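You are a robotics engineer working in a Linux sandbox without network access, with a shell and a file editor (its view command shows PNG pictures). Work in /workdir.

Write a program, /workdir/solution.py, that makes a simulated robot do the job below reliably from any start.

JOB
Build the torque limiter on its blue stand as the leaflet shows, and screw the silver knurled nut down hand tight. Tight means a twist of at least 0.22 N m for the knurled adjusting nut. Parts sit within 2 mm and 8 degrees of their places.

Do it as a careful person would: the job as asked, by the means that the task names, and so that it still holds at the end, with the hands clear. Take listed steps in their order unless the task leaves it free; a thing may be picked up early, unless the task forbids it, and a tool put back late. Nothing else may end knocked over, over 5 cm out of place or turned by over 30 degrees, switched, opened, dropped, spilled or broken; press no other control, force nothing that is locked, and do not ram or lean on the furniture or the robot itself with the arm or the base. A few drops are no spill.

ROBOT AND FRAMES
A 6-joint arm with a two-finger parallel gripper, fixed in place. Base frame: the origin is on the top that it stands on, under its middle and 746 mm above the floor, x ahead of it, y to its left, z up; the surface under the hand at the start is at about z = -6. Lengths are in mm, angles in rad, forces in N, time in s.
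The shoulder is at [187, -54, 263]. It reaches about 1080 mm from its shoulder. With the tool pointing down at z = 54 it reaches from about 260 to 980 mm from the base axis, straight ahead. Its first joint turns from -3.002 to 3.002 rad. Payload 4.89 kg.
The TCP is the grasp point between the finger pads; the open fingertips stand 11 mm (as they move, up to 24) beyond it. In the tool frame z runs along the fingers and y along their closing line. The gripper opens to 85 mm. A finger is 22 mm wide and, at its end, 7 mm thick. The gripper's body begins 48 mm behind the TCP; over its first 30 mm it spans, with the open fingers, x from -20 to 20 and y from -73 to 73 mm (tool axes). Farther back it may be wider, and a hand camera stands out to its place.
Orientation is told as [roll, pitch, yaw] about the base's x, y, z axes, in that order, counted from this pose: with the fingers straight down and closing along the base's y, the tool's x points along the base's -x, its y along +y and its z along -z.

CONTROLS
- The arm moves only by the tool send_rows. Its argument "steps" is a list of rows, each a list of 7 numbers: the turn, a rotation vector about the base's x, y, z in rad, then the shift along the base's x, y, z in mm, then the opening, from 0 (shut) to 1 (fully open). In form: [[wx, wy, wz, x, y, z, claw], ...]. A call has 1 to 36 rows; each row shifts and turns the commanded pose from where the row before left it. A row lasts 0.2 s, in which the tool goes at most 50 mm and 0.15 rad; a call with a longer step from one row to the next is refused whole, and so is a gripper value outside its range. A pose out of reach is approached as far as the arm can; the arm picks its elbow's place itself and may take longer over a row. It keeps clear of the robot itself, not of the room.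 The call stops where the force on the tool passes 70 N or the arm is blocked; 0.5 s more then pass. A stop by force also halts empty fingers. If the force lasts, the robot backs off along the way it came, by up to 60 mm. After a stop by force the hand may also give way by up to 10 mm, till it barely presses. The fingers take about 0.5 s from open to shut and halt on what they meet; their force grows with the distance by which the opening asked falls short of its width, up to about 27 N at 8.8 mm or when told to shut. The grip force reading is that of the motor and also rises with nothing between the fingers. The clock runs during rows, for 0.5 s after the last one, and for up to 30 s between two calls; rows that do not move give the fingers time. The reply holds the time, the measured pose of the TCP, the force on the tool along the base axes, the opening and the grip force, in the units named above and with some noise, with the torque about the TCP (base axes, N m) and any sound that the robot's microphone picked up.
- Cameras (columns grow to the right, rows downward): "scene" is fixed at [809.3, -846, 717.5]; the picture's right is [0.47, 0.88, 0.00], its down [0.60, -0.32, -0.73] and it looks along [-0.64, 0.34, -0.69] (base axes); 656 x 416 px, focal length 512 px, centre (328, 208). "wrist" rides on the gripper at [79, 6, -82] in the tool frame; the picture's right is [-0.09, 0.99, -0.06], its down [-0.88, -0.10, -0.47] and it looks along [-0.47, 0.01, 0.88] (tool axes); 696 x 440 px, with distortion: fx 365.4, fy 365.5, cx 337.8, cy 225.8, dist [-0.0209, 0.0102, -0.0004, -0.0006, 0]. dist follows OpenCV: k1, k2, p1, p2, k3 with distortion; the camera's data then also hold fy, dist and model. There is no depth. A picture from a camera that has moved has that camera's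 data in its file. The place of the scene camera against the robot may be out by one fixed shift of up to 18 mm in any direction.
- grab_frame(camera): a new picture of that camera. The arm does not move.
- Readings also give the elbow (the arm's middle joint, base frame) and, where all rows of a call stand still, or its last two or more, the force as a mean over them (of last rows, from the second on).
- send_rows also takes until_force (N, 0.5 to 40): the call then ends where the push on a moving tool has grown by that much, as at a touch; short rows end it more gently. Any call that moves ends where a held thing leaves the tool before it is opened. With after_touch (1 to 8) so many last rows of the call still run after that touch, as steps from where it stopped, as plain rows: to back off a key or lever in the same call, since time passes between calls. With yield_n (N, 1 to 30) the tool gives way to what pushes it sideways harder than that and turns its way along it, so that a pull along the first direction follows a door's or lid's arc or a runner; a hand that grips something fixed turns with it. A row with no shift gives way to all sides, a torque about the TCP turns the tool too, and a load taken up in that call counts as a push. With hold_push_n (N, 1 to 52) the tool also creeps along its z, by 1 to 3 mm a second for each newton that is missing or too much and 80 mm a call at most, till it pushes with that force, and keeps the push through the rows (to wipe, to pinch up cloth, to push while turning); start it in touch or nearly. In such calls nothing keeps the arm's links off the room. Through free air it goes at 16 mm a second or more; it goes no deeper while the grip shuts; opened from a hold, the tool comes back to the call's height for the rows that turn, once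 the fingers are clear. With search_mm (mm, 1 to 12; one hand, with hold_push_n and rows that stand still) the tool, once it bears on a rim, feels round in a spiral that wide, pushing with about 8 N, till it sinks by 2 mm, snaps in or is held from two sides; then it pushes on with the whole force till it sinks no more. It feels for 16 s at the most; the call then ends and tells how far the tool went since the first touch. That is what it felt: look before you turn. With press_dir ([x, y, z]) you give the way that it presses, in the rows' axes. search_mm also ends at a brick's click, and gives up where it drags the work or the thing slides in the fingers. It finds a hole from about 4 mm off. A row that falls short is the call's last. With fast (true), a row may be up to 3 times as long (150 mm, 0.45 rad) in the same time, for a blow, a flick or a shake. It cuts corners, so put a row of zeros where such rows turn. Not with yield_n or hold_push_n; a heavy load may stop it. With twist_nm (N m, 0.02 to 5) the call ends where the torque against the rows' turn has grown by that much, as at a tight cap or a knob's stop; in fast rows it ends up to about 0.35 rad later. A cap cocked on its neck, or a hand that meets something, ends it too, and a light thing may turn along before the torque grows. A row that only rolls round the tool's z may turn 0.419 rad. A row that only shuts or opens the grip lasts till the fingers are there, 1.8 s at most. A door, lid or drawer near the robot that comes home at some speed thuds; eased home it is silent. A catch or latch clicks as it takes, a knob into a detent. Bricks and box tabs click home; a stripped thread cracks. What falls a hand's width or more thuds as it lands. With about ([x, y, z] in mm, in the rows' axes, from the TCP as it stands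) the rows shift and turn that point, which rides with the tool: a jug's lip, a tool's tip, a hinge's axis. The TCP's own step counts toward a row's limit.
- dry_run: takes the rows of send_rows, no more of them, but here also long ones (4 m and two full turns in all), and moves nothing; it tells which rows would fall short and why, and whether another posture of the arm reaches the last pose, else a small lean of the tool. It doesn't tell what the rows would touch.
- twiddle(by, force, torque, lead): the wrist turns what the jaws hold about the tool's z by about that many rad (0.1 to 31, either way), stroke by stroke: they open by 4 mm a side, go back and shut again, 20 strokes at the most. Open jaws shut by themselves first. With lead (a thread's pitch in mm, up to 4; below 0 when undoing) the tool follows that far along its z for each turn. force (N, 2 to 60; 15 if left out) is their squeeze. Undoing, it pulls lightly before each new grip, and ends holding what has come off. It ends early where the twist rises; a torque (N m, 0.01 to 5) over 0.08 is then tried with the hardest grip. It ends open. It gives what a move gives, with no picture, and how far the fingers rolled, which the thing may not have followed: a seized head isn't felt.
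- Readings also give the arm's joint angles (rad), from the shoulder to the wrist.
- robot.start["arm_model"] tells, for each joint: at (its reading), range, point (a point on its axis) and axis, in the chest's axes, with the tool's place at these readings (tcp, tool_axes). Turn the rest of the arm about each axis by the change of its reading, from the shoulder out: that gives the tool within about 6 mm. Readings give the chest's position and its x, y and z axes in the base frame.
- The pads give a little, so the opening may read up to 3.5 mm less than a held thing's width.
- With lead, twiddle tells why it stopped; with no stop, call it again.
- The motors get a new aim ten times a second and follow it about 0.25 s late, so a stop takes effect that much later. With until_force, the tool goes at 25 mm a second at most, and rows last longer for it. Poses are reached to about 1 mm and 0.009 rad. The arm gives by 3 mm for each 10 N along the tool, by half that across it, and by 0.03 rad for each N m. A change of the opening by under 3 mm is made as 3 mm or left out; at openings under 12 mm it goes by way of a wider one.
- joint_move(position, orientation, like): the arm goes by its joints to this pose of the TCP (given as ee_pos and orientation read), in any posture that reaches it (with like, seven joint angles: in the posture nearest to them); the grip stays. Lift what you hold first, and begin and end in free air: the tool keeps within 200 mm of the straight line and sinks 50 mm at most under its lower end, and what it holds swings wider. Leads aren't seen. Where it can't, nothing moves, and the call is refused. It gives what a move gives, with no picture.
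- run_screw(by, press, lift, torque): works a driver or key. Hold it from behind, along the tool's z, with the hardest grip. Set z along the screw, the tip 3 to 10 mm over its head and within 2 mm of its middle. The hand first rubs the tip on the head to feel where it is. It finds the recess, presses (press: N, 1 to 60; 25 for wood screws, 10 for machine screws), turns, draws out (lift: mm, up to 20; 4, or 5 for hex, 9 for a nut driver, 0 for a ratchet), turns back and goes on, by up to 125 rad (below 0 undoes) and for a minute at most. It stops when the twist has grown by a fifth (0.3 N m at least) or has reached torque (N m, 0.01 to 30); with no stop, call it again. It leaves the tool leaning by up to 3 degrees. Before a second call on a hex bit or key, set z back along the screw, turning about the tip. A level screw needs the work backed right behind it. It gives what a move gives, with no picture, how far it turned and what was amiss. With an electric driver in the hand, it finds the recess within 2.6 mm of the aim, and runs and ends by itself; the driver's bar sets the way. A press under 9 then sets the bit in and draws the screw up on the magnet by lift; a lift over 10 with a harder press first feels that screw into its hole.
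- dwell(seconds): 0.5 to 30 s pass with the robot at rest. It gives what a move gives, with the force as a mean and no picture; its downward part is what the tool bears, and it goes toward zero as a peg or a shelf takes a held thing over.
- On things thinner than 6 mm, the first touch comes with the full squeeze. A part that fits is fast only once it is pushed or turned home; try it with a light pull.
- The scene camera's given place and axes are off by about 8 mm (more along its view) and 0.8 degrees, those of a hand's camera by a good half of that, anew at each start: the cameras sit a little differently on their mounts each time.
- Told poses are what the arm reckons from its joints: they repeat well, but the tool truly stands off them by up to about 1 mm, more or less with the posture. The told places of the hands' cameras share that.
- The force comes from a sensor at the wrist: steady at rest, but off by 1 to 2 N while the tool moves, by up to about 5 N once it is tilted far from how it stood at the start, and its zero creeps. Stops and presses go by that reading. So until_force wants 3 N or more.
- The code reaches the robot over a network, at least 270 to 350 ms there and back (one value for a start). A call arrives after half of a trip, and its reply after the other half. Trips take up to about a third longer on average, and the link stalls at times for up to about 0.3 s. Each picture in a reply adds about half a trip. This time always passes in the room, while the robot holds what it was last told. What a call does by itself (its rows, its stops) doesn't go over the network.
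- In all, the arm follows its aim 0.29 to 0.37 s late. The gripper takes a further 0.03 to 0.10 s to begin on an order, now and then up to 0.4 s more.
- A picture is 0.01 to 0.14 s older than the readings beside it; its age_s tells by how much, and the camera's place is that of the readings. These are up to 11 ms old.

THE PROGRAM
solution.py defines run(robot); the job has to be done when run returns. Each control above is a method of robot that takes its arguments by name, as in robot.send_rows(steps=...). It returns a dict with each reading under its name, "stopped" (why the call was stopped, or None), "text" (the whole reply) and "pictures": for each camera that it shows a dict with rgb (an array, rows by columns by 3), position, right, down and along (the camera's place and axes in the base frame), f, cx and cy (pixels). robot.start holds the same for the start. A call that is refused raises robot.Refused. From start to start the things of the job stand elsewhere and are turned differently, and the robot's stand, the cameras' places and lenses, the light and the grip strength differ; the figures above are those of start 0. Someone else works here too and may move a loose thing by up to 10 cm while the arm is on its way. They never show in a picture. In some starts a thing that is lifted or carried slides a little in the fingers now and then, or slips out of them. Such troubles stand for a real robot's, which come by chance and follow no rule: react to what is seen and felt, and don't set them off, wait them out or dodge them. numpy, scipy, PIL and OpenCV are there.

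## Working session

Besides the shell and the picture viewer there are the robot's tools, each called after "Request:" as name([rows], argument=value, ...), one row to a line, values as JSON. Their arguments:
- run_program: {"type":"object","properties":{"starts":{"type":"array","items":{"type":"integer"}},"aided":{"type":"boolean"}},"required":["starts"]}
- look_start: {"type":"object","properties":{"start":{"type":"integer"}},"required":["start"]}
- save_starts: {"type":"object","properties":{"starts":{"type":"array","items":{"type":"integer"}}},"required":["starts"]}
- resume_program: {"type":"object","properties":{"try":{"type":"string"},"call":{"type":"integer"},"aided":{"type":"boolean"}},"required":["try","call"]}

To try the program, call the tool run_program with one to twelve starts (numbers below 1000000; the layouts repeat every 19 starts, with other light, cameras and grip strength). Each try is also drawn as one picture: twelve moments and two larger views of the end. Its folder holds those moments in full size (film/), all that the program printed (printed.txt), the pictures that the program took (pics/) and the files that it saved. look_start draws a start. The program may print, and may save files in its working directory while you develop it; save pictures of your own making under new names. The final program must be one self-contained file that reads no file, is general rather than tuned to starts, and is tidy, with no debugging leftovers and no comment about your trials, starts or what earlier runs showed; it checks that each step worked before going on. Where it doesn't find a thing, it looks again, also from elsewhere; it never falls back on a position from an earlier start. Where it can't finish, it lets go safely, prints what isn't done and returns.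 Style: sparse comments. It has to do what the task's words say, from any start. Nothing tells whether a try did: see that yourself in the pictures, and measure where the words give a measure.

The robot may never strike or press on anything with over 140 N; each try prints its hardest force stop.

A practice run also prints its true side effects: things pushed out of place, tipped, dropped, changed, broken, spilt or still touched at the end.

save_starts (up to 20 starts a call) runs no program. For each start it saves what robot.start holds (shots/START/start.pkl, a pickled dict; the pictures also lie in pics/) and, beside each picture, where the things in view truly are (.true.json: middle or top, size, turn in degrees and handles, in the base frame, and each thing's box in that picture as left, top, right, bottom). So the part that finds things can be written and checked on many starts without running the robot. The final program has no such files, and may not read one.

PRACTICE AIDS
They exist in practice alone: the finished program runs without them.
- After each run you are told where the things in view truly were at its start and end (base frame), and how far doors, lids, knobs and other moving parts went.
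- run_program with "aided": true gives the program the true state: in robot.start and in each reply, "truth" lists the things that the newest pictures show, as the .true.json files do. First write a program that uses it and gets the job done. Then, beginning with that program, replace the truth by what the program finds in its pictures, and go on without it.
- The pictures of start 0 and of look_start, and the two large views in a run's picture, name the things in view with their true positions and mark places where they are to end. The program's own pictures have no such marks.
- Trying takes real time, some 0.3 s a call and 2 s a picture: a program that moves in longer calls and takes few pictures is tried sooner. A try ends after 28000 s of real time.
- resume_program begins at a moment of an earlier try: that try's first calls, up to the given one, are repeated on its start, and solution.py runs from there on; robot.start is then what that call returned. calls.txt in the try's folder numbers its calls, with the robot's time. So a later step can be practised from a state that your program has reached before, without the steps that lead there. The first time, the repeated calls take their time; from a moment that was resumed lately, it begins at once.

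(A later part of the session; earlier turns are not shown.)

```bash
cd /workdir && ls -la . src dev && cat src/a_vision.py
```

```text
.:
total 60
drwxr-xr-x  8 agent agent  4096 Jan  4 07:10 .
drwxr-xr-x 22 root  root   4096 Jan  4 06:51 ..
drwxr-xr-x  2 agent agent  4096 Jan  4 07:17 dev
drwxr-xr-x  2 agent agent  4096 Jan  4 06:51 pics
drwxr-xr-x 17 agent agent  4096 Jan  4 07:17 runs
drwxr-xr-x 41 agent agent  4096 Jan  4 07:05 shots
-rw-r--r--  1 agent agent 25452 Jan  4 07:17 solution.py
drwxr-xr-x  2 agent agent  4096 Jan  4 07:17 src
drwxr-xr-x  3 agent agent  4096 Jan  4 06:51 start0

dev:
total 19396
drwxr-xr-x 2 agent agent    4096 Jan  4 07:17 .
drwxr-xr-x 8 agent agent    4096 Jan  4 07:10 ..
-rw-r--r-- 1 agent agent    2202 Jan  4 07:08 ba.pkl
-rw-r--r-- 1 agent agent    2214 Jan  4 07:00 base.py
-rw-r--r-- 1 agent agent    2801 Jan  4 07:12 cal.pkl
-rw-r--r-- 1 agent agent     848 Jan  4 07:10 data.py
-rw-r--r-- 1 agent agent    4366 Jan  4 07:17 exp1.py
-rw-r--r-- 1 agent agent 1545995 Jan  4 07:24 m.png
-rw-r--r-- 1 agent agent 2354453 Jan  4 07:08 m2.png
-rw-r--r-- 1 agent agent     777 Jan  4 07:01 mont.py
-rw-r--r-- 1 agent agent    1497 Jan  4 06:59 ov.py
-rw-r--r-- 1 agent agent 2763771 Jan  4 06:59 sc0.png
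-rw-r--r-- 1 agent agent 2729465 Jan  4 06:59 sc1.png
-rw-r--r-- 1 agent agent 2784045 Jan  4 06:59 sc2.png
-rw-r--r-- 1 agent agent  516070 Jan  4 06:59 sc3.png
-rw-r--r-- 1 agent agent    2479 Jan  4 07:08 t1.py
-rw-r--r-- 1 agent agent    2495 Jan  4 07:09 t2.py
-rw-r--r-- 1 agent agent    1641 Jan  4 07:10 t3.py
-rw-r--r-- 1 agent agent    1595 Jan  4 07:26 t4.py
-rw-r--r-- 1 agent agent    2670 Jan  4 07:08 vis0.py
-rw-r--r-- 1 agent agent 2333387 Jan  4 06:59 wr0.png
-rw-r--r-- 1 agent agent 2148286 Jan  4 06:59 wr1.png
-rw-r--r-- 1 agent agent 2202342 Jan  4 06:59 wr2.png
-rw-r--r-- 1 agent agent  409367 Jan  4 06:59 wr3.png

src:
total 36
drwxr-xr-x 2 agent agent  4096 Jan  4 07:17 .
drwxr-xr-x 8 agent agent  4096 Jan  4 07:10 ..
-rw-r--r-- 1 agent agent 21929 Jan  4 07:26 a_vision.py
-rw-r--r-- 1 agent agent  3313 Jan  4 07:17 b_hand.py
"""Builds the torque limiter on its blue stand and screws the knurled nut down hand tight."""
from collections import namedtuple

import cv2
import numpy as np
from scipy.spatial.transform import Rotation

ORDER = ("lining", "bush", "sprocket", "lining", "plate")

# Proportions of the kit in mm; its scale is measured on the stand.
Ring = namedtuple("Ring", "outer inner height bevels")
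RINGS = {
    "lining": Ring(21.9, 12.4, 4.0, (0.4, 0.5)),
    "bush": Ring(15.4, 12.3, 5.8, (0.7, 0.7)),
    "sprocket": Ring(29.6, 15.8, 6.0, None),
    "plate": Ring(21.9, 12.4, 6.0, (0.1, 0.1)),
    "nut": Ring(20.9, 12.3, 16.0, None),
}
TEETH, TOOTH_ROOT, PLATE_FLAT = 18, 24.0, 11.1
STAND_HALF, FLANGE_RADIUS = np.array([74.3, 54.3]), 21.8
BOARD_TOP, STAND_TOP, PEG_SEAT, FLANGE_TOP, SHAFT_TOP = 12.0, 20.0, 24.0, 50.0, 79.0

UP = np.array([0.0, 0.0, 1.0])


# ---------------------------------------------------------------- geometry

def rotation(vector):
    return cv2.Rodrigues(np.asarray(vector, float))[0]


def heading(angle):
    return np.stack([np.cos(angle), np.sin(angle), np.zeros_like(angle)], -1)


def wrap(angle, period=2 * np.pi):
    return (angle + period / 2) % period - period / 2


def unit(v):
    return v / np.maximum(np.linalg.norm(v, axis=-1, keepdims=True), 1e-9)


def lean_of(normal):
    """The rotation vector that takes the vertical to this direction."""
    return unit(np.cross(UP, normal)) * np.arccos(np.clip(normal[2], -1, 1))


def grid(half, step):
    g = np.arange(-round(half / step), round(half / step) + 1) * step
    x, y = np.meshgrid(g, g)
    return np.stack([x, y, 0 * x], -1).astype(float)


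class Pose(namedtuple("Pose", "at axes")):
    """A place and three axes. A ring's place is the middle of its upper face."""

    @staticmethod
    def of(at, yaw=0.0, lean=(0, 0, 0)):
        return Pose(np.array(at, float), rotation(lean) @ rotation(yaw * UP))

    @property
    def normal(self):
        return self.axes[:, 2]

    @property
    def lean(self):
        return lean_of(self.normal)

    @property
    def tilt(self):
        return np.linalg.norm(self.lean)

    @property
    def yaw(self):
        x = rotation(-self.lean) @ self.axes[:, 0]
        return np.arctan2(x[1], x[0])

    def moved(self, shift, turn=(0, 0, 0)):
        return Pose(self.at + shift, rotation(turn) @ self.axes)

    def then(self, other):
        return Pose(self.at + self.axes @ other.at, self.axes @ other.axes)

    def inverse(self):
        return Pose(-self.at @ self.axes, self.axes.T)

    def place(self, outline):
        points, tangents = outline
        return self.at + points @ self.axes.T, tangents @ self.axes.T


def curve(radius, count):
    """Points and tangents of a closed curve whose radius is a number or a function of the angle."""
    def points(a):
        return heading(a) * (radius(a)[:, None] if callable(radius) else radius)
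    angles = (np.arange(count) + 0.5) * 2 * np.pi / count
    return points(angles), unit(points(angles + 1e-3) - points(angles - 1e-3))


def joined(*outlines):
    return tuple(np.vstack(part) for part in zip(*outlines))


def ring_rims(kind, scale, pose, view, count=72, plain=False):
    """A ring's outer and inner edge in its own axes. Where walls and face look alike, these are its silhouette."""
    ring = RINGS[kind]

    def teeth(a):
        return np.interp(np.abs(wrap(a * TEETH)) / np.pi, [0.13, 0.66], [ring.outer, TOOTH_ROOT])

    def flats(a):
        return np.minimum(ring.inner, PLATE_FLAT / np.maximum(np.abs(np.sin(a)), 0.1))

    rims = [curve(teeth, 8 * TEETH) if kind == "sprocket" and not plain else curve(ring.outer, count),
            curve(flats if kind == "plate" and not plain else ring.inner, count)]
    eye = (view.at - pose.at) @ pose.axes / scale
    for (points, tangents), side, bevel in zip(rims, (1, -1), ring.bevels or ()):
        wall_shows = side * (np.cross(tangents, UP) * (eye - points)).sum(1) > 0
        points[:, 2] = np.where(wall_shows, bevel - ring.height, -bevel)
    return [(points * scale, tangents) for points, tangents in rims]


def stand_outline(pose, scale, view, flange=True):
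    """The stand's silhouette as this view sees it. The stand's place is the middle of its foot."""
    eye = (view.at - pose.at) @ pose.axes / scale
    parts = []
    for out in heading(np.arange(4) * np.pi / 2):
        along = np.cross(UP, out)
        reach, length = np.abs(out[:2]) @ STAND_HALF, np.abs(along[:2]) @ STAND_HALF
        if eye @ out < reach:
            points = out * reach + STAND_TOP * UP + np.outer(np.linspace(-0.93, 0.93, 24) * length, along)
            parts.append((points, np.tile(along, (len(points), 1))))
    if flange:
        points, tangents = curve(FLANGE_RADIUS, 96)
        clear = unit(points) @ unit(eye * [1, 1, 0]) > -0.7
        parts.append((points[clear] + FLANGE_TOP * UP, tangents[clear]))
    points, tangents = joined(*parts)
    return pose.place((points * scale, tangents))


# ---------------------------------------------------------------- pictures

def edge_field(image, blur):
    """Edge directions as doubled angles, with a length that saturates with the contrast."""
    soft = cv2.GaussianBlur(image, (0, 0), blur)
    gx, gy = (cv2.Sobel(soft, cv2.CV_32F, dx, 1 - dx) * (blur / 8) for dx in (1, 0))
    xx, yy, xy = (gx * gx).sum(2), (gy * gy).sum(2), (gx * gy).sum(2)
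    return np.dstack([xx - yy, 2 * xy]) / (xx + yy + 30.0)[..., None]


def lookup(image, uv):
    flat = np.asarray(uv, np.float32).reshape(len(uv), -1, 2)
    return cv2.remap(image, flat, None, cv2.INTER_LINEAR).reshape(uv.shape[:-1] + image.shape[2:])


class View:
    """A picture with its camera. `fix` corrects the camera's place and turn, in its own axes."""

    def __init__(self, picture, fix=np.zeros(6)):
        self.image = cv2.GaussianBlur(np.asarray(picture["rgb"], np.float32), (0, 0), 0.7)
        self.field = edge_field(self.image, 1.5)
        u, _, vt = np.linalg.svd(np.array([picture["right"], picture["down"], picture["along"]], float).T)
        self.told = Pose(np.array(picture["position"], float), u @ vt)
        self.focal = np.array([picture["f"], picture.get("fy", picture["f"])])
        self.centre = np.array([picture["cx"], picture["cy"]])
        self.dist = np.array(picture.get("dist", np.zeros(5)), float)
        self.grey = self.bench_colour()
        self.correct(fix)

    def bench_colour(self):
        pixels = self.image[::6, ::6].reshape(-1, 3) + 1
        level = pixels.mean(1)
        plain = (level > 55) & (level < 215) & (np.ptp(pixels, axis=1) < 0.33 * level)
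        return np.median(pixels[plain] if plain.sum() > 50 else pixels, axis=0)

    def correct(self, fix):
        self.at, self.axes = self.told.then(Pose(fix[:3], rotation(fix[3:])))

    def project(self, points):
        q = (points - self.at) @ self.axes
        depth = np.maximum(q[..., 2], 1e-3)
        x, y = np.clip(q[..., 0] / depth, -3, 3), np.clip(q[..., 1] / depth, -3, 3)
        k1, k2, p1, p2, k3 = self.dist
        r = np.minimum(x * x + y * y, 2.5)
        gain = 1 + r * (k1 + r * (k2 + r * k3))
        u = x * gain + 2 * p1 * x * y + p2 * (r + 2 * x * x)
        v = y * gain + 2 * p2 * x * y + p1 * (r + 2 * y * y)
        return np.stack([u, v], -1) * self.focal + self.centre

    def shows(self, uv, margin=4):
        size = np.array(self.image.shape[1::-1])
        return ((uv > margin) & (uv < size - 1 - margin)).all(-1)

    def colours(self, points):
        """The colours at these points, relative to the bench's."""
        return (lookup(self.image, self.project(points)) + 4) / (self.grey + 4)

    def normals(self, points, tangents):
        along = unit(self.project(points + 0.1 * tangents) - self.project(points))
        return along[:, ::-1] * [1, -1]

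    def agreement(self, outline, shifts):
        """How well the picture's edges follow the outline at each of the shifts, up to 1."""
        nx, ny = self.normals(*outline).T
        field = lookup(self.field, self.project(outline[0] + shifts[:, None]))
        return (field[..., 0] * (nx * nx - ny * ny) + field[..., 1] * 2 * nx * ny).mean(1)

    def contrast(self, outline):
        uv, normal = self.project(outline[0]), self.normals(*outline)
        step = lookup(self.image, uv + normal) - lookup(self.image, uv - normal)
        return (np.sqrt(np.linalg.norm(step, axis=1)) * self.shows(uv)).mean()

    def edges(self, outline, reach):
        """The edge pixel next to each point of the outline, with its normal and a weight."""
        uv, normal = self.project(outline[0]), self.normals(*outline)
        steps = np.arange(-reach - 1, reach + 1.01, 0.5)
        lines = uv[:, None] + steps[:, None] * normal[:, None]
        side = (normal[:, ::-1] * [1, -1])[:, None]
        profile = sum(lookup(self.image, lines + k * side) for k in (-1, 0, 1)) / 3
        slope = np.linalg.norm(profile[:, 2:] - profile[:, :-2], axis=2)
        before, middle, after, steps = slope[:, :-2], slope[:, 1:-1], slope[:, 2:], steps[2:-2]
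        merit = ((middle > before) & (middle >= after)) * np.sqrt(middle) * np.exp(-0.5 * (steps / reach) ** 2)
        best = np.arange(len(uv)), merit.argmax(1)
        a, b, c = before[best], middle[best], after[best]
        weight = np.clip((b - 3) / 10, 0, 1) * (merit[best] > 0) * self.shows(uv, reach + 2)
        offset = steps[best[1]] + 0.25 * (a - c) / np.minimum(a - 2 * b + c, -1e-6)
        return uv + np.where(weight > 0, offset, 0)[:, None] * normal, normal, weight


def fit_edges(views, model, slack, reaches=(5, 3, 2), first=None):
    """Fits the parameters of model(x), one outline a view, to the edges. Also gives the share that fits."""
    slack = np.asarray(slack, float)
    x = np.zeros(len(slack))

    def misses(x):
        return np.concatenate([((view.project(outline[0]) - uv) * normal).sum(1)
                               for view, outline, (uv, normal, _) in zip(views, model(x * slack), found)])

    for reach in reaches:
        found = [view.edges(outline, reach) for view, outline in zip(views, first or model(x * slack))]
        strength = np.concatenate([weight for _, _, weight in found])
        first = None
        for _ in range(5):
            miss = misses(x)
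            slopes = np.array([misses(x + 1e-3 * e) - miss for e in np.eye(len(x))]) / 1e-3
            spread = max(0.4, 1.5 * np.median(np.abs(miss)))
            weight = strength / (1 + (miss / spread) ** 2)
            x = x - np.linalg.solve(slopes * weight @ slopes.T + np.eye(len(x)), slopes @ (weight * miss) + x)
    fits = (np.abs(misses(x)) < 1.0) & (strength > 0.1)
    shown = sum(view.shows(view.project(outline[0])).sum() for view, outline in zip(views, model(x * slack)))
    return x * slack, fits.sum() / max(shown, 0.5 * len(fits))


def peaks(score, floor, apart, most):
    """Row and column of the highest peaks of a map."""
    score = score.copy()
    for _ in range(most):
        _, value, _, (column, row) = cv2.minMaxLoc(score)
        if value < floor:
            return
        yield row, column
        cv2.circle(score, (column, row), apart, -1, -1)


# ---------------------------------------------------------------- finding the stand

def stand_candidates(view, bench):
    """(score, pose) of the blue patches that are shaped like the stand, the best first."""
    step = 4
    points, window = grid(1100, step) + bench * UP, grid(130, step)

    def blue(height):
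        r, g, b = np.moveaxis(view.colours(points + height * UP), -1, 0)
        return ((b > 1.3 * r) & (b > 1.08 * g)).astype(np.float32)

    footprint = blue(STAND_TOP) * blue(4)
    yaws = np.radians(np.arange(0, 180, 5))
    maps = []
    for yaw in yaws:
        outside = (np.abs(window @ rotation(yaw * UP))[..., :2] - STAND_HALF).max(-1)
        face, border = (outside < 0) & (outside > -24), (outside > 2) & (outside < 24)
        maps.append(cv2.filter2D(footprint, -1, face / face.sum() - border / border.sum()))
    radius = np.linalg.norm(window, axis=-1)
    hub, around = radius < 20, (radius > 24) & (radius < 36)
    hub_score = cv2.filter2D(blue(FLANGE_TOP - 4), -1, around / around.sum() - hub / hub.sum())
    score = np.sqrt(np.maximum(np.max(maps, 0), 0) * np.maximum(cv2.dilate(hub_score, np.ones((7, 7))), 0))
    which = np.argmax(maps, 0)
    return [(score[at], Pose.of(points[at], yaws[which[at]])) for at in peaks(score, 0.35, 25, 3)]


def fit_stand(view, pose, scale, span, flange=True):
    """The stand's pose in one view, sought within span mm of a guess, and the share that fits."""
    shifts = grid(span, 1.0).reshape(-1, 3)
    ray = (view.at - pose.at - 30 * UP) * 0.04
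    guesses = [pose.moved(k * ray, turn * UP) for k in (-2, -1, 0, 1, 2) for turn in (-0.04, 0, 0.04)]
    scores = np.array([view.agreement(stand_outline(g, scale, view, flange), shifts) for g in guesses])
    i, j = np.unravel_index(scores.argmax(), scores.shape)
    guess = guesses[i].moved(shifts[j])
    outline = guess.inverse().place(stand_outline(guess, scale, view, flange))
    x, share = fit_edges([view], lambda x: [guess.moved(x[:3], x[3] * UP).place(outline)], [5, 5, 10, 0.1])
    return guess.moved(x[:3], x[3] * UP), share


def calibrate(views, poses, mount, flange=True):
    """The hand camera's correction and the stand's pose and scale, from the stand's pose in several views."""
    outlines = [pose.inverse().place(stand_outline(pose, 1.0, view, flange)) for view, pose in zip(views, poses)]

    def unpack(x):
        fix = np.r_[mount.axes.T @ [x[0], x[1], 0], x[2:5]]
        return fix, poses[0].moved(x[5:8], x[8] * UP), 1 + x[9]

    def model(x):
        fix, stand, scale = unpack(x)
        for view in views:
            view.correct(fix)
        bevelled = [np.where(p[:, 2:] < FLANGE_TOP - 1, p * (1 + x[10]) + x[11] * UP, p) for p, _ in outlines]
        return [stand.place((points * scale, outline[1])) for points, outline in zip(bevelled, outlines)]

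    slack = [4, 4, 0.008, 0.008, 0.008, 20, 20, 30, 0.1, 0.1, 0.002, 0.2]
    x, share = fit_edges(views, model, slack, (2, 3, 2), [p.place(o) for p, o in zip(poses, outlines)])
    return (*unpack(x), share)


# ---------------------------------------------------------------- finding the rings

def face_colours(view, kind, scale, pose, across):
    ring = RINGS[kind]
    outer = TOOTH_ROOT if kind == "sprocket" else ring.outer
    return view.colours(pose.place(curve(scale * (ring.inner + across * (outer - ring.inner)), 36))[0])


def looks_like(view, kind, scale, pose, leeway=1.0):
    r, g, b = np.median(face_colours(view, kind, scale, pose, 0.55), axis=0)
    if kind in ("lining", "bush"):
        return leeway * r > max(1.18 * g, 1.4 * b)
    if max(r / g, g / r) > 1.18 * leeway or max(r / b, b / r) > 1.4 * leeway ** 2:
        return False
    return g < 0.78 * leeway if kind == "plate" else g * leeway > 0.7


def stands_out(view, kind, scale, pose):
    """How much of the ring's face is of one colour that ends at its rims, up to 1."""
    def tone(colours):
        return np.log(np.maximum(colours, 0.02)) @ np.array([[3, 0, 0], [-3, 2, 1], [0, -2, 0]])

    face = np.median(tone(face_colours(view, kind, scale, pose, 0.55)), axis=0)
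    shares = []
    for (points, _), across, side in zip(ring_rims(kind, scale, pose, view, 36, True), (0.72, 0.35), (1, -1)):
        beyond = pose.at + (points + 3 * side * unit(points * [1, 1, 0])) @ pose.axes.T
        on, off = (np.linalg.norm(tone(colours) - face, axis=1)
                   for colours in (face_colours(view, kind, scale, pose, across), view.colours(beyond)))
        shares.append(np.clip(2 * (off - on) / (off + on + 0.1), 0, 1).mean())
    return min(shares)


def ring_candidates(view, kind, scale, bench):
    """Places where the view shows two ovals about one middle, of about this ring's size and colour."""
    ring, step = RINGS[kind], 1.25
    middle = view.at + view.axes[:, 2] * (bench - view.at[2]) / view.axes[2, 2]
    points = middle + grid(380, step) + PEG_SEAT * scale * UP
    field = edge_field(lookup(view.image, view.project(points)), 0.8)
    shapes = [(size, 1, 0) for size in (0.92, 0.97, 1.02)]
    shapes += [(0.98, squash, a) for squash in (0.6, 0.8, 1.15) for a in np.arange(6) * np.pi / 6]
    best = np.zeros(field.shape[:2], np.float32)
    for size, squash, angle in shapes:
        warp = rotation(angle * UP) @ np.diag([squash, 1, 1]) * size * scale / step
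        scores = []
        for radius in (ring.inner - 0.6,) if kind == "sprocket" else (ring.inner - 0.6, ring.outer):
            spots, tangents = (part @ warp.T for part in curve(radius, 64))
            tx, ty, _ = unit(tangents).T
            kernel = np.zeros((61, 61, 2), np.float32)
            column, row, _ = np.rint(spots + 30).astype(int).T
            np.add.at(kernel, (row, column), np.c_[ty * ty - tx * tx, -2 * tx * ty] / 64)
            scores.append(np.maximum(sum(cv2.filter2D(field[..., k], -1, kernel[..., k]) for k in (0, 1)), 0))
        best = np.maximum(best, np.sqrt(cv2.dilate(scores[0], np.ones((3, 3))) * scores[-1]))
    poses = [Pose.of(points[at]) for at in peaks(best, 0.33, 14, 25)]
    return [pose for pose in poses if looks_like(view, kind, scale, pose, 1.1)][:6]


def best_yaw(views, kind, scale, pose):
    """The pose, turned about its own axis so that the teeth or the flats match."""
    period = {"sprocket": 2 * np.pi / TEETH, "plate": np.pi}.get(kind)
    if period is None:
        return pose
    turned = [pose.moved(0, a * pose.normal) for a in np.arange(-period / 2, period / 2, 0.045)]
    return max(turned, key=lambda p: sum(v.contrast(p.place(joined(*ring_rims(kind, scale, p, v)))) for v in views))


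Fit = namedtuple("Fit", "merit pose")


def best_fit(fits):
    return max(fits, key=lambda fit: fit.merit)


def fit_ring(views, kind, scale, guesses, span, slack, tries=3):
    """The best fit of a ring within span mm of one of the guesses. Its merit goes up to 1."""
    shifts = grid(span, 0.8).reshape(-1, 3)
    ranked = []
    for guess in guesses:
        rims = [ring_rims(kind, scale, guess, view, 28, True)[kind == "sprocket":] for view in views]
        score = sum(view.agreement(guess.place(joined(*rim)), shifts) for view, rim in zip(views, rims))
        ranked.append(Fit(score.max(), guess.moved(shifts[score.argmax()])))
    fits = []
    for _, pose in sorted(ranked, key=lambda fit: -fit.merit)[:tries]:
        for reaches in ((5, 3), (2, 2)):
            start = best_yaw(views, kind, scale, pose)
            outlines = [joined(*ring_rims(kind, scale, start, view)) for view in views]
            x, share = fit_edges(views, lambda x: list(map(start.moved(x[:3], x[3:]).place, outlines)), slack, reaches)
            pose = start.moved(x[:3], x[3:])
        clear = np.mean([stands_out(view, kind, scale, pose) for view in views])
        fits.append(Fit(np.sqrt(share * clear) * any(looks_like(view, kind, scale, pose) for view in views), pose))
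    return best_fit(fits)


def fit_lying_ring(views, kind, scale, bench, near, span=4.0):
    """Fits a ring that the first view shows in the direction of `near`: flat on a known level, or else leaning."""
    ring = RINGS[kind]
    ray = (views[0].at - near) / (views[0].at - near)[2]

    def at_height(z, lean=(0, 0, 0)):
        return Pose.of(near + (bench + z * scale - near[2]) * ray, 0, lean)

    flat = best_fit(fit_ring(views, kind, scale, [at_height(level + ring.height)], span, [3, 3, 0.01, 0, 0, 0.1])
                    for level in (0, BOARD_TOP, STAND_TOP, PEG_SEAT))
    if flat.merit > 0.9:
        return flat
    guesses = []
    for lean in grid(1.0, 0.2).reshape(-1, 3):
        tilt = np.linalg.norm(lean)
        lowest = ring.outer * np.sin(tilt) + ring.height * np.cos(tilt)
        lifts = range(0, 32 if tilt < 0.3 else 22, 4 if len(views) > 1 else 12)
        guesses += [at_height(lowest + lift, lean) for lift in lifts if tilt < 1.05]
    free = fit_ring(views, kind, scale, guesses, span, [3, 3, 1, 0.1, 0.1, 0.1])
    foot = free.pose.at[2] - scale * (ring.outer * np.sin(free.pose.tilt) + ring.height * np.cos(free.pose.tilt))
    return free if free.merit > flat.merit + 0.05 and -6 < foot - bench < 40 else flat


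# ---------------------------------------------------------------- what is in the way

def raised_edges(views, middle):
    """Points around `middle`, and how surely two views show an edge there that lies higher than it."""
    points = middle + grid(70, 1.0)
    matches = []
    for rise in np.arange(1, 34, 2.5):
        a, b = (edge_field(lookup(view.image, view.project(points + rise * UP)), 1.0) for view in views)
        matches.append((a * b).sum(-1))
    return points.reshape(-1, 3), np.clip(np.max(matches, 0).ravel() - 0.15, 0, 0.4) / 0.4


def nearest_leaflet(views, point):
    """The nearest point of the bench, if any, that wide white paper covers in all these views."""
    points = point + grid(240, 4)
    masks = []
    for view in views:
        white = (view.colours(points).min(-1) > 1.25).astype(np.uint8)
        white = cv2.morphologyEx(white, cv2.MORPH_CLOSE, np.ones((3, 3)))
        masks.append(cv2.morphologyEx(white, cv2.MORPH_OPEN, np.ones((3, 3))))
    _, labels, stats, _ = cv2.connectedComponentsWithStats(masks[0] & cv2.dilate(masks[1], np.ones((17, 17))))
    paper = points[(labels > 0) & (stats[labels, cv2.CC_STAT_AREA] > 400)]
    return paper[np.linalg.norm(paper - point, axis=1).argmin()] if len(paper) else None


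def board_candidates(view, stand):
    """The middles of wide wooden patches near the stand."""
    points = stand.at + grid(520, 5) + BOARD_TOP * UP
    r, g, b = np.moveaxis(view.colours(points), -1, 0)
    wood = np.clip((r / b - 1.25) / 0.25, 0, 1) * (r > 1.05 * g) * (g > b) * (g > 0.7)
    score = cv2.GaussianBlur(wood, (0, 0), 14) * (np.linalg.norm(points - stand.at, axis=-1) < 420)
    return [points[at] for at in peaks(score, 0.2, 40, 2)]
```

```bash
cd /workdir && cat src/b_hand.py && cat dev/exp1.py && cat dev/data.py && cat dev/mont.py
```

```text
# ---------------------------------------------------------------- the hand

class Trouble(Exception):
    """A step can't be done."""


def tip_length(opening):
    """How far the fingertips stand beyond the TCP."""
    return np.interp(opening, [0, 15, 31, 44.5, 52.3, 60.5, 70.6, 85], [24, 24.2, 23.5, 21.9, 20.6, 18.9, 16.3, 11])


def bearing(point):
    """The hand's yaw that keeps its camera on the robot's side of this point."""
    return np.arctan2(point[1], point[0] - 60)


def in_reach(pose):
    x, y, z = pose.at + 242 * pose.normal - [60, 0, 263]
    out = np.sqrt(max(x * x + y * y - 127 ** 2, 0)) - 100
    return out > 90 and np.hypot(out, z) < 812


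class Hand:
    """The gripper. In its pose z points away from the fingers, they close along y, the camera is at -x."""

    def __init__(self, robot):
        self.robot = robot
        self.reading = robot.start
        self.aim = self.pose
        self.opening = 85.0
        self.fix = np.zeros(6)
        self.mount = self.pose.inverse().then(View(robot.start["pictures"]["wrist"]).told)

    @property
    def pose(self):
        axes = Rotation.from_euler("xyz", self.reading["orientation"]).as_matrix()
        return Pose(np.array(self.reading["ee_pos"], float), axes)

    def look(self, camera="wrist"):
        picture = self.robot.grab_frame(camera=camera)["pictures"][camera]
        return View(picture, self.fix if camera == "wrist" else np.zeros(6))

    def send(self, steps, **limits):
        rows = [[*map(float, step), float(np.clip(self.opening / 85, 0, 1))] for step in steps]
        for i in range(0, len(rows), 36):
            self.reading = self.robot.send_rows(steps=rows[i:i + 36], **limits)
            if self.reading["stopped"]:
                break
        return self.reading["stopped"]

    def move(self, goal, step=35.0, rest=0, **limits):
        """Goes straight to a pose, at step mm a row, without winding up the wrist. Tells why it stopped short."""
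        start = self.aim
        yaw, end_yaw = (bearing(p.at) + wrap(p.yaw - bearing(p.at)) for p in (start, goal))
        shift = goal.at - start.at
        turn = abs(end_yaw - yaw) + np.linalg.norm(goal.lean - start.lean)
        count = int(max(np.linalg.norm(shift) / step, turn / 0.14)) + 1

        def between(k):
            return Pose.of(start.at + k * shift, yaw + k * (end_yaw - yaw), start.lean + k * (goal.lean - start.lean))

        path = [between(k) for k in np.linspace(0, 1, count + 1)]
        steps = [np.r_[Rotation.from_matrix(b.axes @ a.axes.T).as_rotvec(), b.at - a.at] for a, b in zip(path, path[1:])]
        stopped = self.send(steps + [np.zeros(6)] * rest, **limits)
        if stopped:
            self.aim = between(np.clip((self.pose.at - start.at) @ shift / max(shift @ shift, 1e-6), 0, 1))
        else:
            self.aim = goal
        miss = self.pose.at - self.aim.at
        twist = Rotation.from_matrix(self.pose.axes @ self.aim.axes.T).as_rotvec()
        if np.linalg.norm(miss) > 4 or np.linalg.norm(twist) > 0.04:
            self.aim = self.pose
        elif not limits:
            self.aim = self.aim.moved(0.3 * miss, 0.3 * twist)
        return stopped

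    def grip(self, opening):
        self.opening = opening
        self.send([np.zeros(6)] * 3)
        return self.reading["opening"]

import pickle
LOG=open('log.txt','w')
def log(*a): print(*a,file=LOG,flush=True)
np.set_printoptions(precision=2,suppress=True,linewidth=200)
def run(robot):
    h=Hand(robot); n=[0]
    def snap(name, **extra):
        pic=robot.grab_frame(camera='wrist')['pictures']['wrist']
        pickle.dump(dict(pic=pic,last={k:v for k,v in h.reading.items() if k not in('pictures',)},fix=h.fix,**{k:(tuple(v) if isinstance(v,Pose) else v) for k,v in extra.items()}),open(f'{n[0]:02d}_{name}.pkl','wb')); n[0]+=1
        return View(pic,h.fix)
    def st(tag): r=h.reading; log('  ',tag,r['t'],r['ee_pos'],r['orientation'],r['ft_force'],r['wrist_torque'],r['opening'],r['grasp_force'],(r['stopped'] or '')[:60],[l for l in r['text'].split('\n') if 'sound' in l or 'heard' in l])
    tr=robot.start['truth']; S=[t for t in tr if t['name']=='limiter stand'][0]
    g=Pose.of([*S['centre'][:2],-4],np.radians(S['yaw'])); b=bearing(g.at)
    h.move(Pose.of(h.aim.at,bearing(h.aim.at)))
    V=[]
    for dy,z,ah in ((0,220,-20),(1.9,120,35),(0,120,15),(-1.9,120,35)):
        h.move(Pose.of([*(g.at+ah*heading(b+dy))[:2],z],b+dy),rest=1); V.append(snap('hub'))
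    fix,stand,sc,sh=calibrate(V,[fit_stand(v,g,1,14)[0] for v in V],h.mount)
    top=stand.at+SHAFT_TOP*sc*UP
    h.opening=0; h.move(Pose.of(top+42*UP,b),rest=1); h.move(Pose.of(top+12*UP,b),step=.8,until_force=4); st('touch')
    dz=h.pose.at[2]-24-top[2]; h.fix=fix+np.r_[h.mount.axes.T@(dz*UP),0,0,0]; stand=stand.moved(dz*UP); top=top+dz*UP
    log('stand',stand.at,S['centre'],S['foot_top_z'],'sc',sc,sh,'dz',dz)
    safe=top[2]+45
    h.move(h.aim.moved(20*UP))
    names={'lining':'friction lining','bush':'bronze centre bush','sprocket':'plate sprocket','plate':'pressure plate','nut':'knurled adjusting nut'}
    tr=list(tr); seats=[50,54,54,60,64,79]
    for kind,seat in zip(ORDER+('nut',),seats):
        t=[t for t in tr if t['name']==names[kind]][0]; tr.remove(t); R=RINGS[kind]
        z=stand.at[2]+(PEG_SEAT+R.height)*sc if kind!='nut' else t['foot_top_z'][1]
        p=Pose.of([*t['centre'][:2],z]); yaw=bearing(p.at); w=2*R.outer*sc
        h.opening=min(85,w+16); h.move(Pose.of([*p.at[:2],safe],yaw)); h.move(Pose.of(p.at+45*UP,yaw),rest=1)
        p,sh=fit_ring([snap(kind,ring=p,sc=sc)],kind,sc,p,3,0,0); log(kind,p.at,t['centre'],sh,np.degrees(p.yaw),t['yaw'])
        if kind=='sprocket': yaw+=wrap(p.yaw-yaw,2*np.pi/TEETH)
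        depth=min(R.height*sc-.6,11)
        G=Pose.of(p.at+(tip_length(w)-depth)*UP,yaw)
        h.move(G.moved((depth+4)*UP)); h.move(G,step=2,until_force=5); st('at'); h.grip(0); st('shut')
        held=h.pose.inverse().then(p); held=Pose(held.at*[1,0,1],held.axes)
        h.move(h.aim.moved(12*UP),step=3); st('lift'); h.move(Pose.of([*p.at[:2],safe],yaw))
        y2=b if kind!='plate' else b+wrap(stand.yaw-held.yaw-b,np.pi)
        hover=Pose.of(top+(R.height*sc+4)*UP,y2+held.yaw)
        h.move(Pose.of([*(top+25*heading(y2))[:2],safe],y2),rest=1); v0=snap('side'+kind,held=held,sc=sc,stand=stand)
        h.move(hover.then(held.inverse()).moved(8*UP));h.move(hover.then(held.inverse()),rest=1); v=snap('held'+kind,held=held,sc=sc,stand=stand)
        q,sh=fit_ring([v],kind,sc,h.pose.then(held),2,1,0.05); m=h.pose.inverse().then(q)
        log('  held',held.at,np.degrees(held.yaw),'seen',m.at,np.degrees(m.lean),np.degrees(m.yaw),sh)
        for k in range(4):
            goal=hover.moved(-.5*k*UP).then(held.inverse()); e=goal.at-h.pose.at; log('   err',e)
            if np.hypot(*e[:2])<.35: break
            h.move(h.aim.moved(e*.8),until_force=20)
        end=h.aim.moved((stand.at[2]+(seat+R.height)*sc-3-h.pose.then(held).at[2])*UP)
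        if kind=='nut': end=end.moved(-6*UP)
        h.move(end,step=.9,until_force=5); st('down'); log('   above seat',h.pose.then(held).at-stand.at-(seat+R.height)*sc*UP)
        if kind=='nut': snap('nuton'); break
        h.grip(min(85,w+16)); st('open'); h.move(Pose.of([*h.aim.at[:2],safe-10],h.aim.yaw),rest=1); snap('done'+kind,sc=sc,stand=stand)
        log('   truth',[ (x['centre'],x['tilt'],x['yaw']) for x in h.reading['truth'] if x['name']==names[kind]])
    for i in range(3):
        h.reading=robot.twiddle(by=8,force=20,torque=.35,lead=1.5); log(h.reading['text']); snap('tw')
        log([ (x['centre'],x['tilt'],x['yaw']) for x in robot.dwell(seconds=.5)['truth'] if x['name']==names['nut']])
import glob, pickle, json, sys, time
for _f in sorted(glob.glob('/workdir/src/*.py')): exec(compile(open(_f).read(), _f, 'exec'))
np.set_printoptions(precision=2,suppress=True,linewidth=200)
def load(d):
    o=[]
    for f in sorted(glob.glob(d+'/[0-9]*.pkl')):
        k=pickle.load(open(f,'rb')); v=View(k['pic']); v.name=f.split('/')[-1][3:-4]; v.last=k['last']; o.append(v)
    return o
def truth(s):
    t={}
    for x in json.load(open(f'/workdir/shots/{s%19}/pics/000_scene.true.json'))['things']: t.setdefault(x['name'],[]).append(x)
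    return t
def hand_of(r): return Pose(np.array(r['ee_pos'],float), Rotation.from_euler('xyz', r['orientation']).as_matrix())
NAMES={'lining':'friction lining','bush':'bronze centre bush','sprocket':'plate sprocket','plate':'pressure plate','nut':'knurled adjusting nut'}
SETS=(0,1,2,4,6,10,13,14,16,17)
import sys, pickle, cv2, numpy as np
# usage: mont.py out cols scale crop(x0,y0,x1,y1|-) files...
out,cols,sc,crop=sys.argv[1],int(sys.argv[2]),float(sys.argv[3]),sys.argv[4]
ims=[]
for f in sys.argv[5:]:
    a=pickle.load(open(f,'rb'))['pic']['rgb'][:,:,::-1] if f.endswith('pkl') else cv2.imread(f)
    if crop!='-':
        x0,y0,x1,y1=map(int,crop.split(',')); a=a[y0:y1,x0:x1]
    a=cv2.resize(a,None,fx=sc,fy=sc,interpolation=cv2.INTER_CUBIC if sc>1 else cv2.INTER_AREA)
    if ims: a=cv2.resize(a,ims[0].shape[1::-1])
    p=f.split('/'); cv2.putText(a,(p[1][4:]+' ' if len(p)>2 else '')+p[-1][:-4],(3,13),0,.45,(0,255,255),1); ims.append(a)
while len(ims)%cols: ims.append(ims[0]*0)
cv2.imwrite(out,np.vstack([np.hstack(ims[i:i+cols]) for i in range(0,len(ims),cols)]))
```

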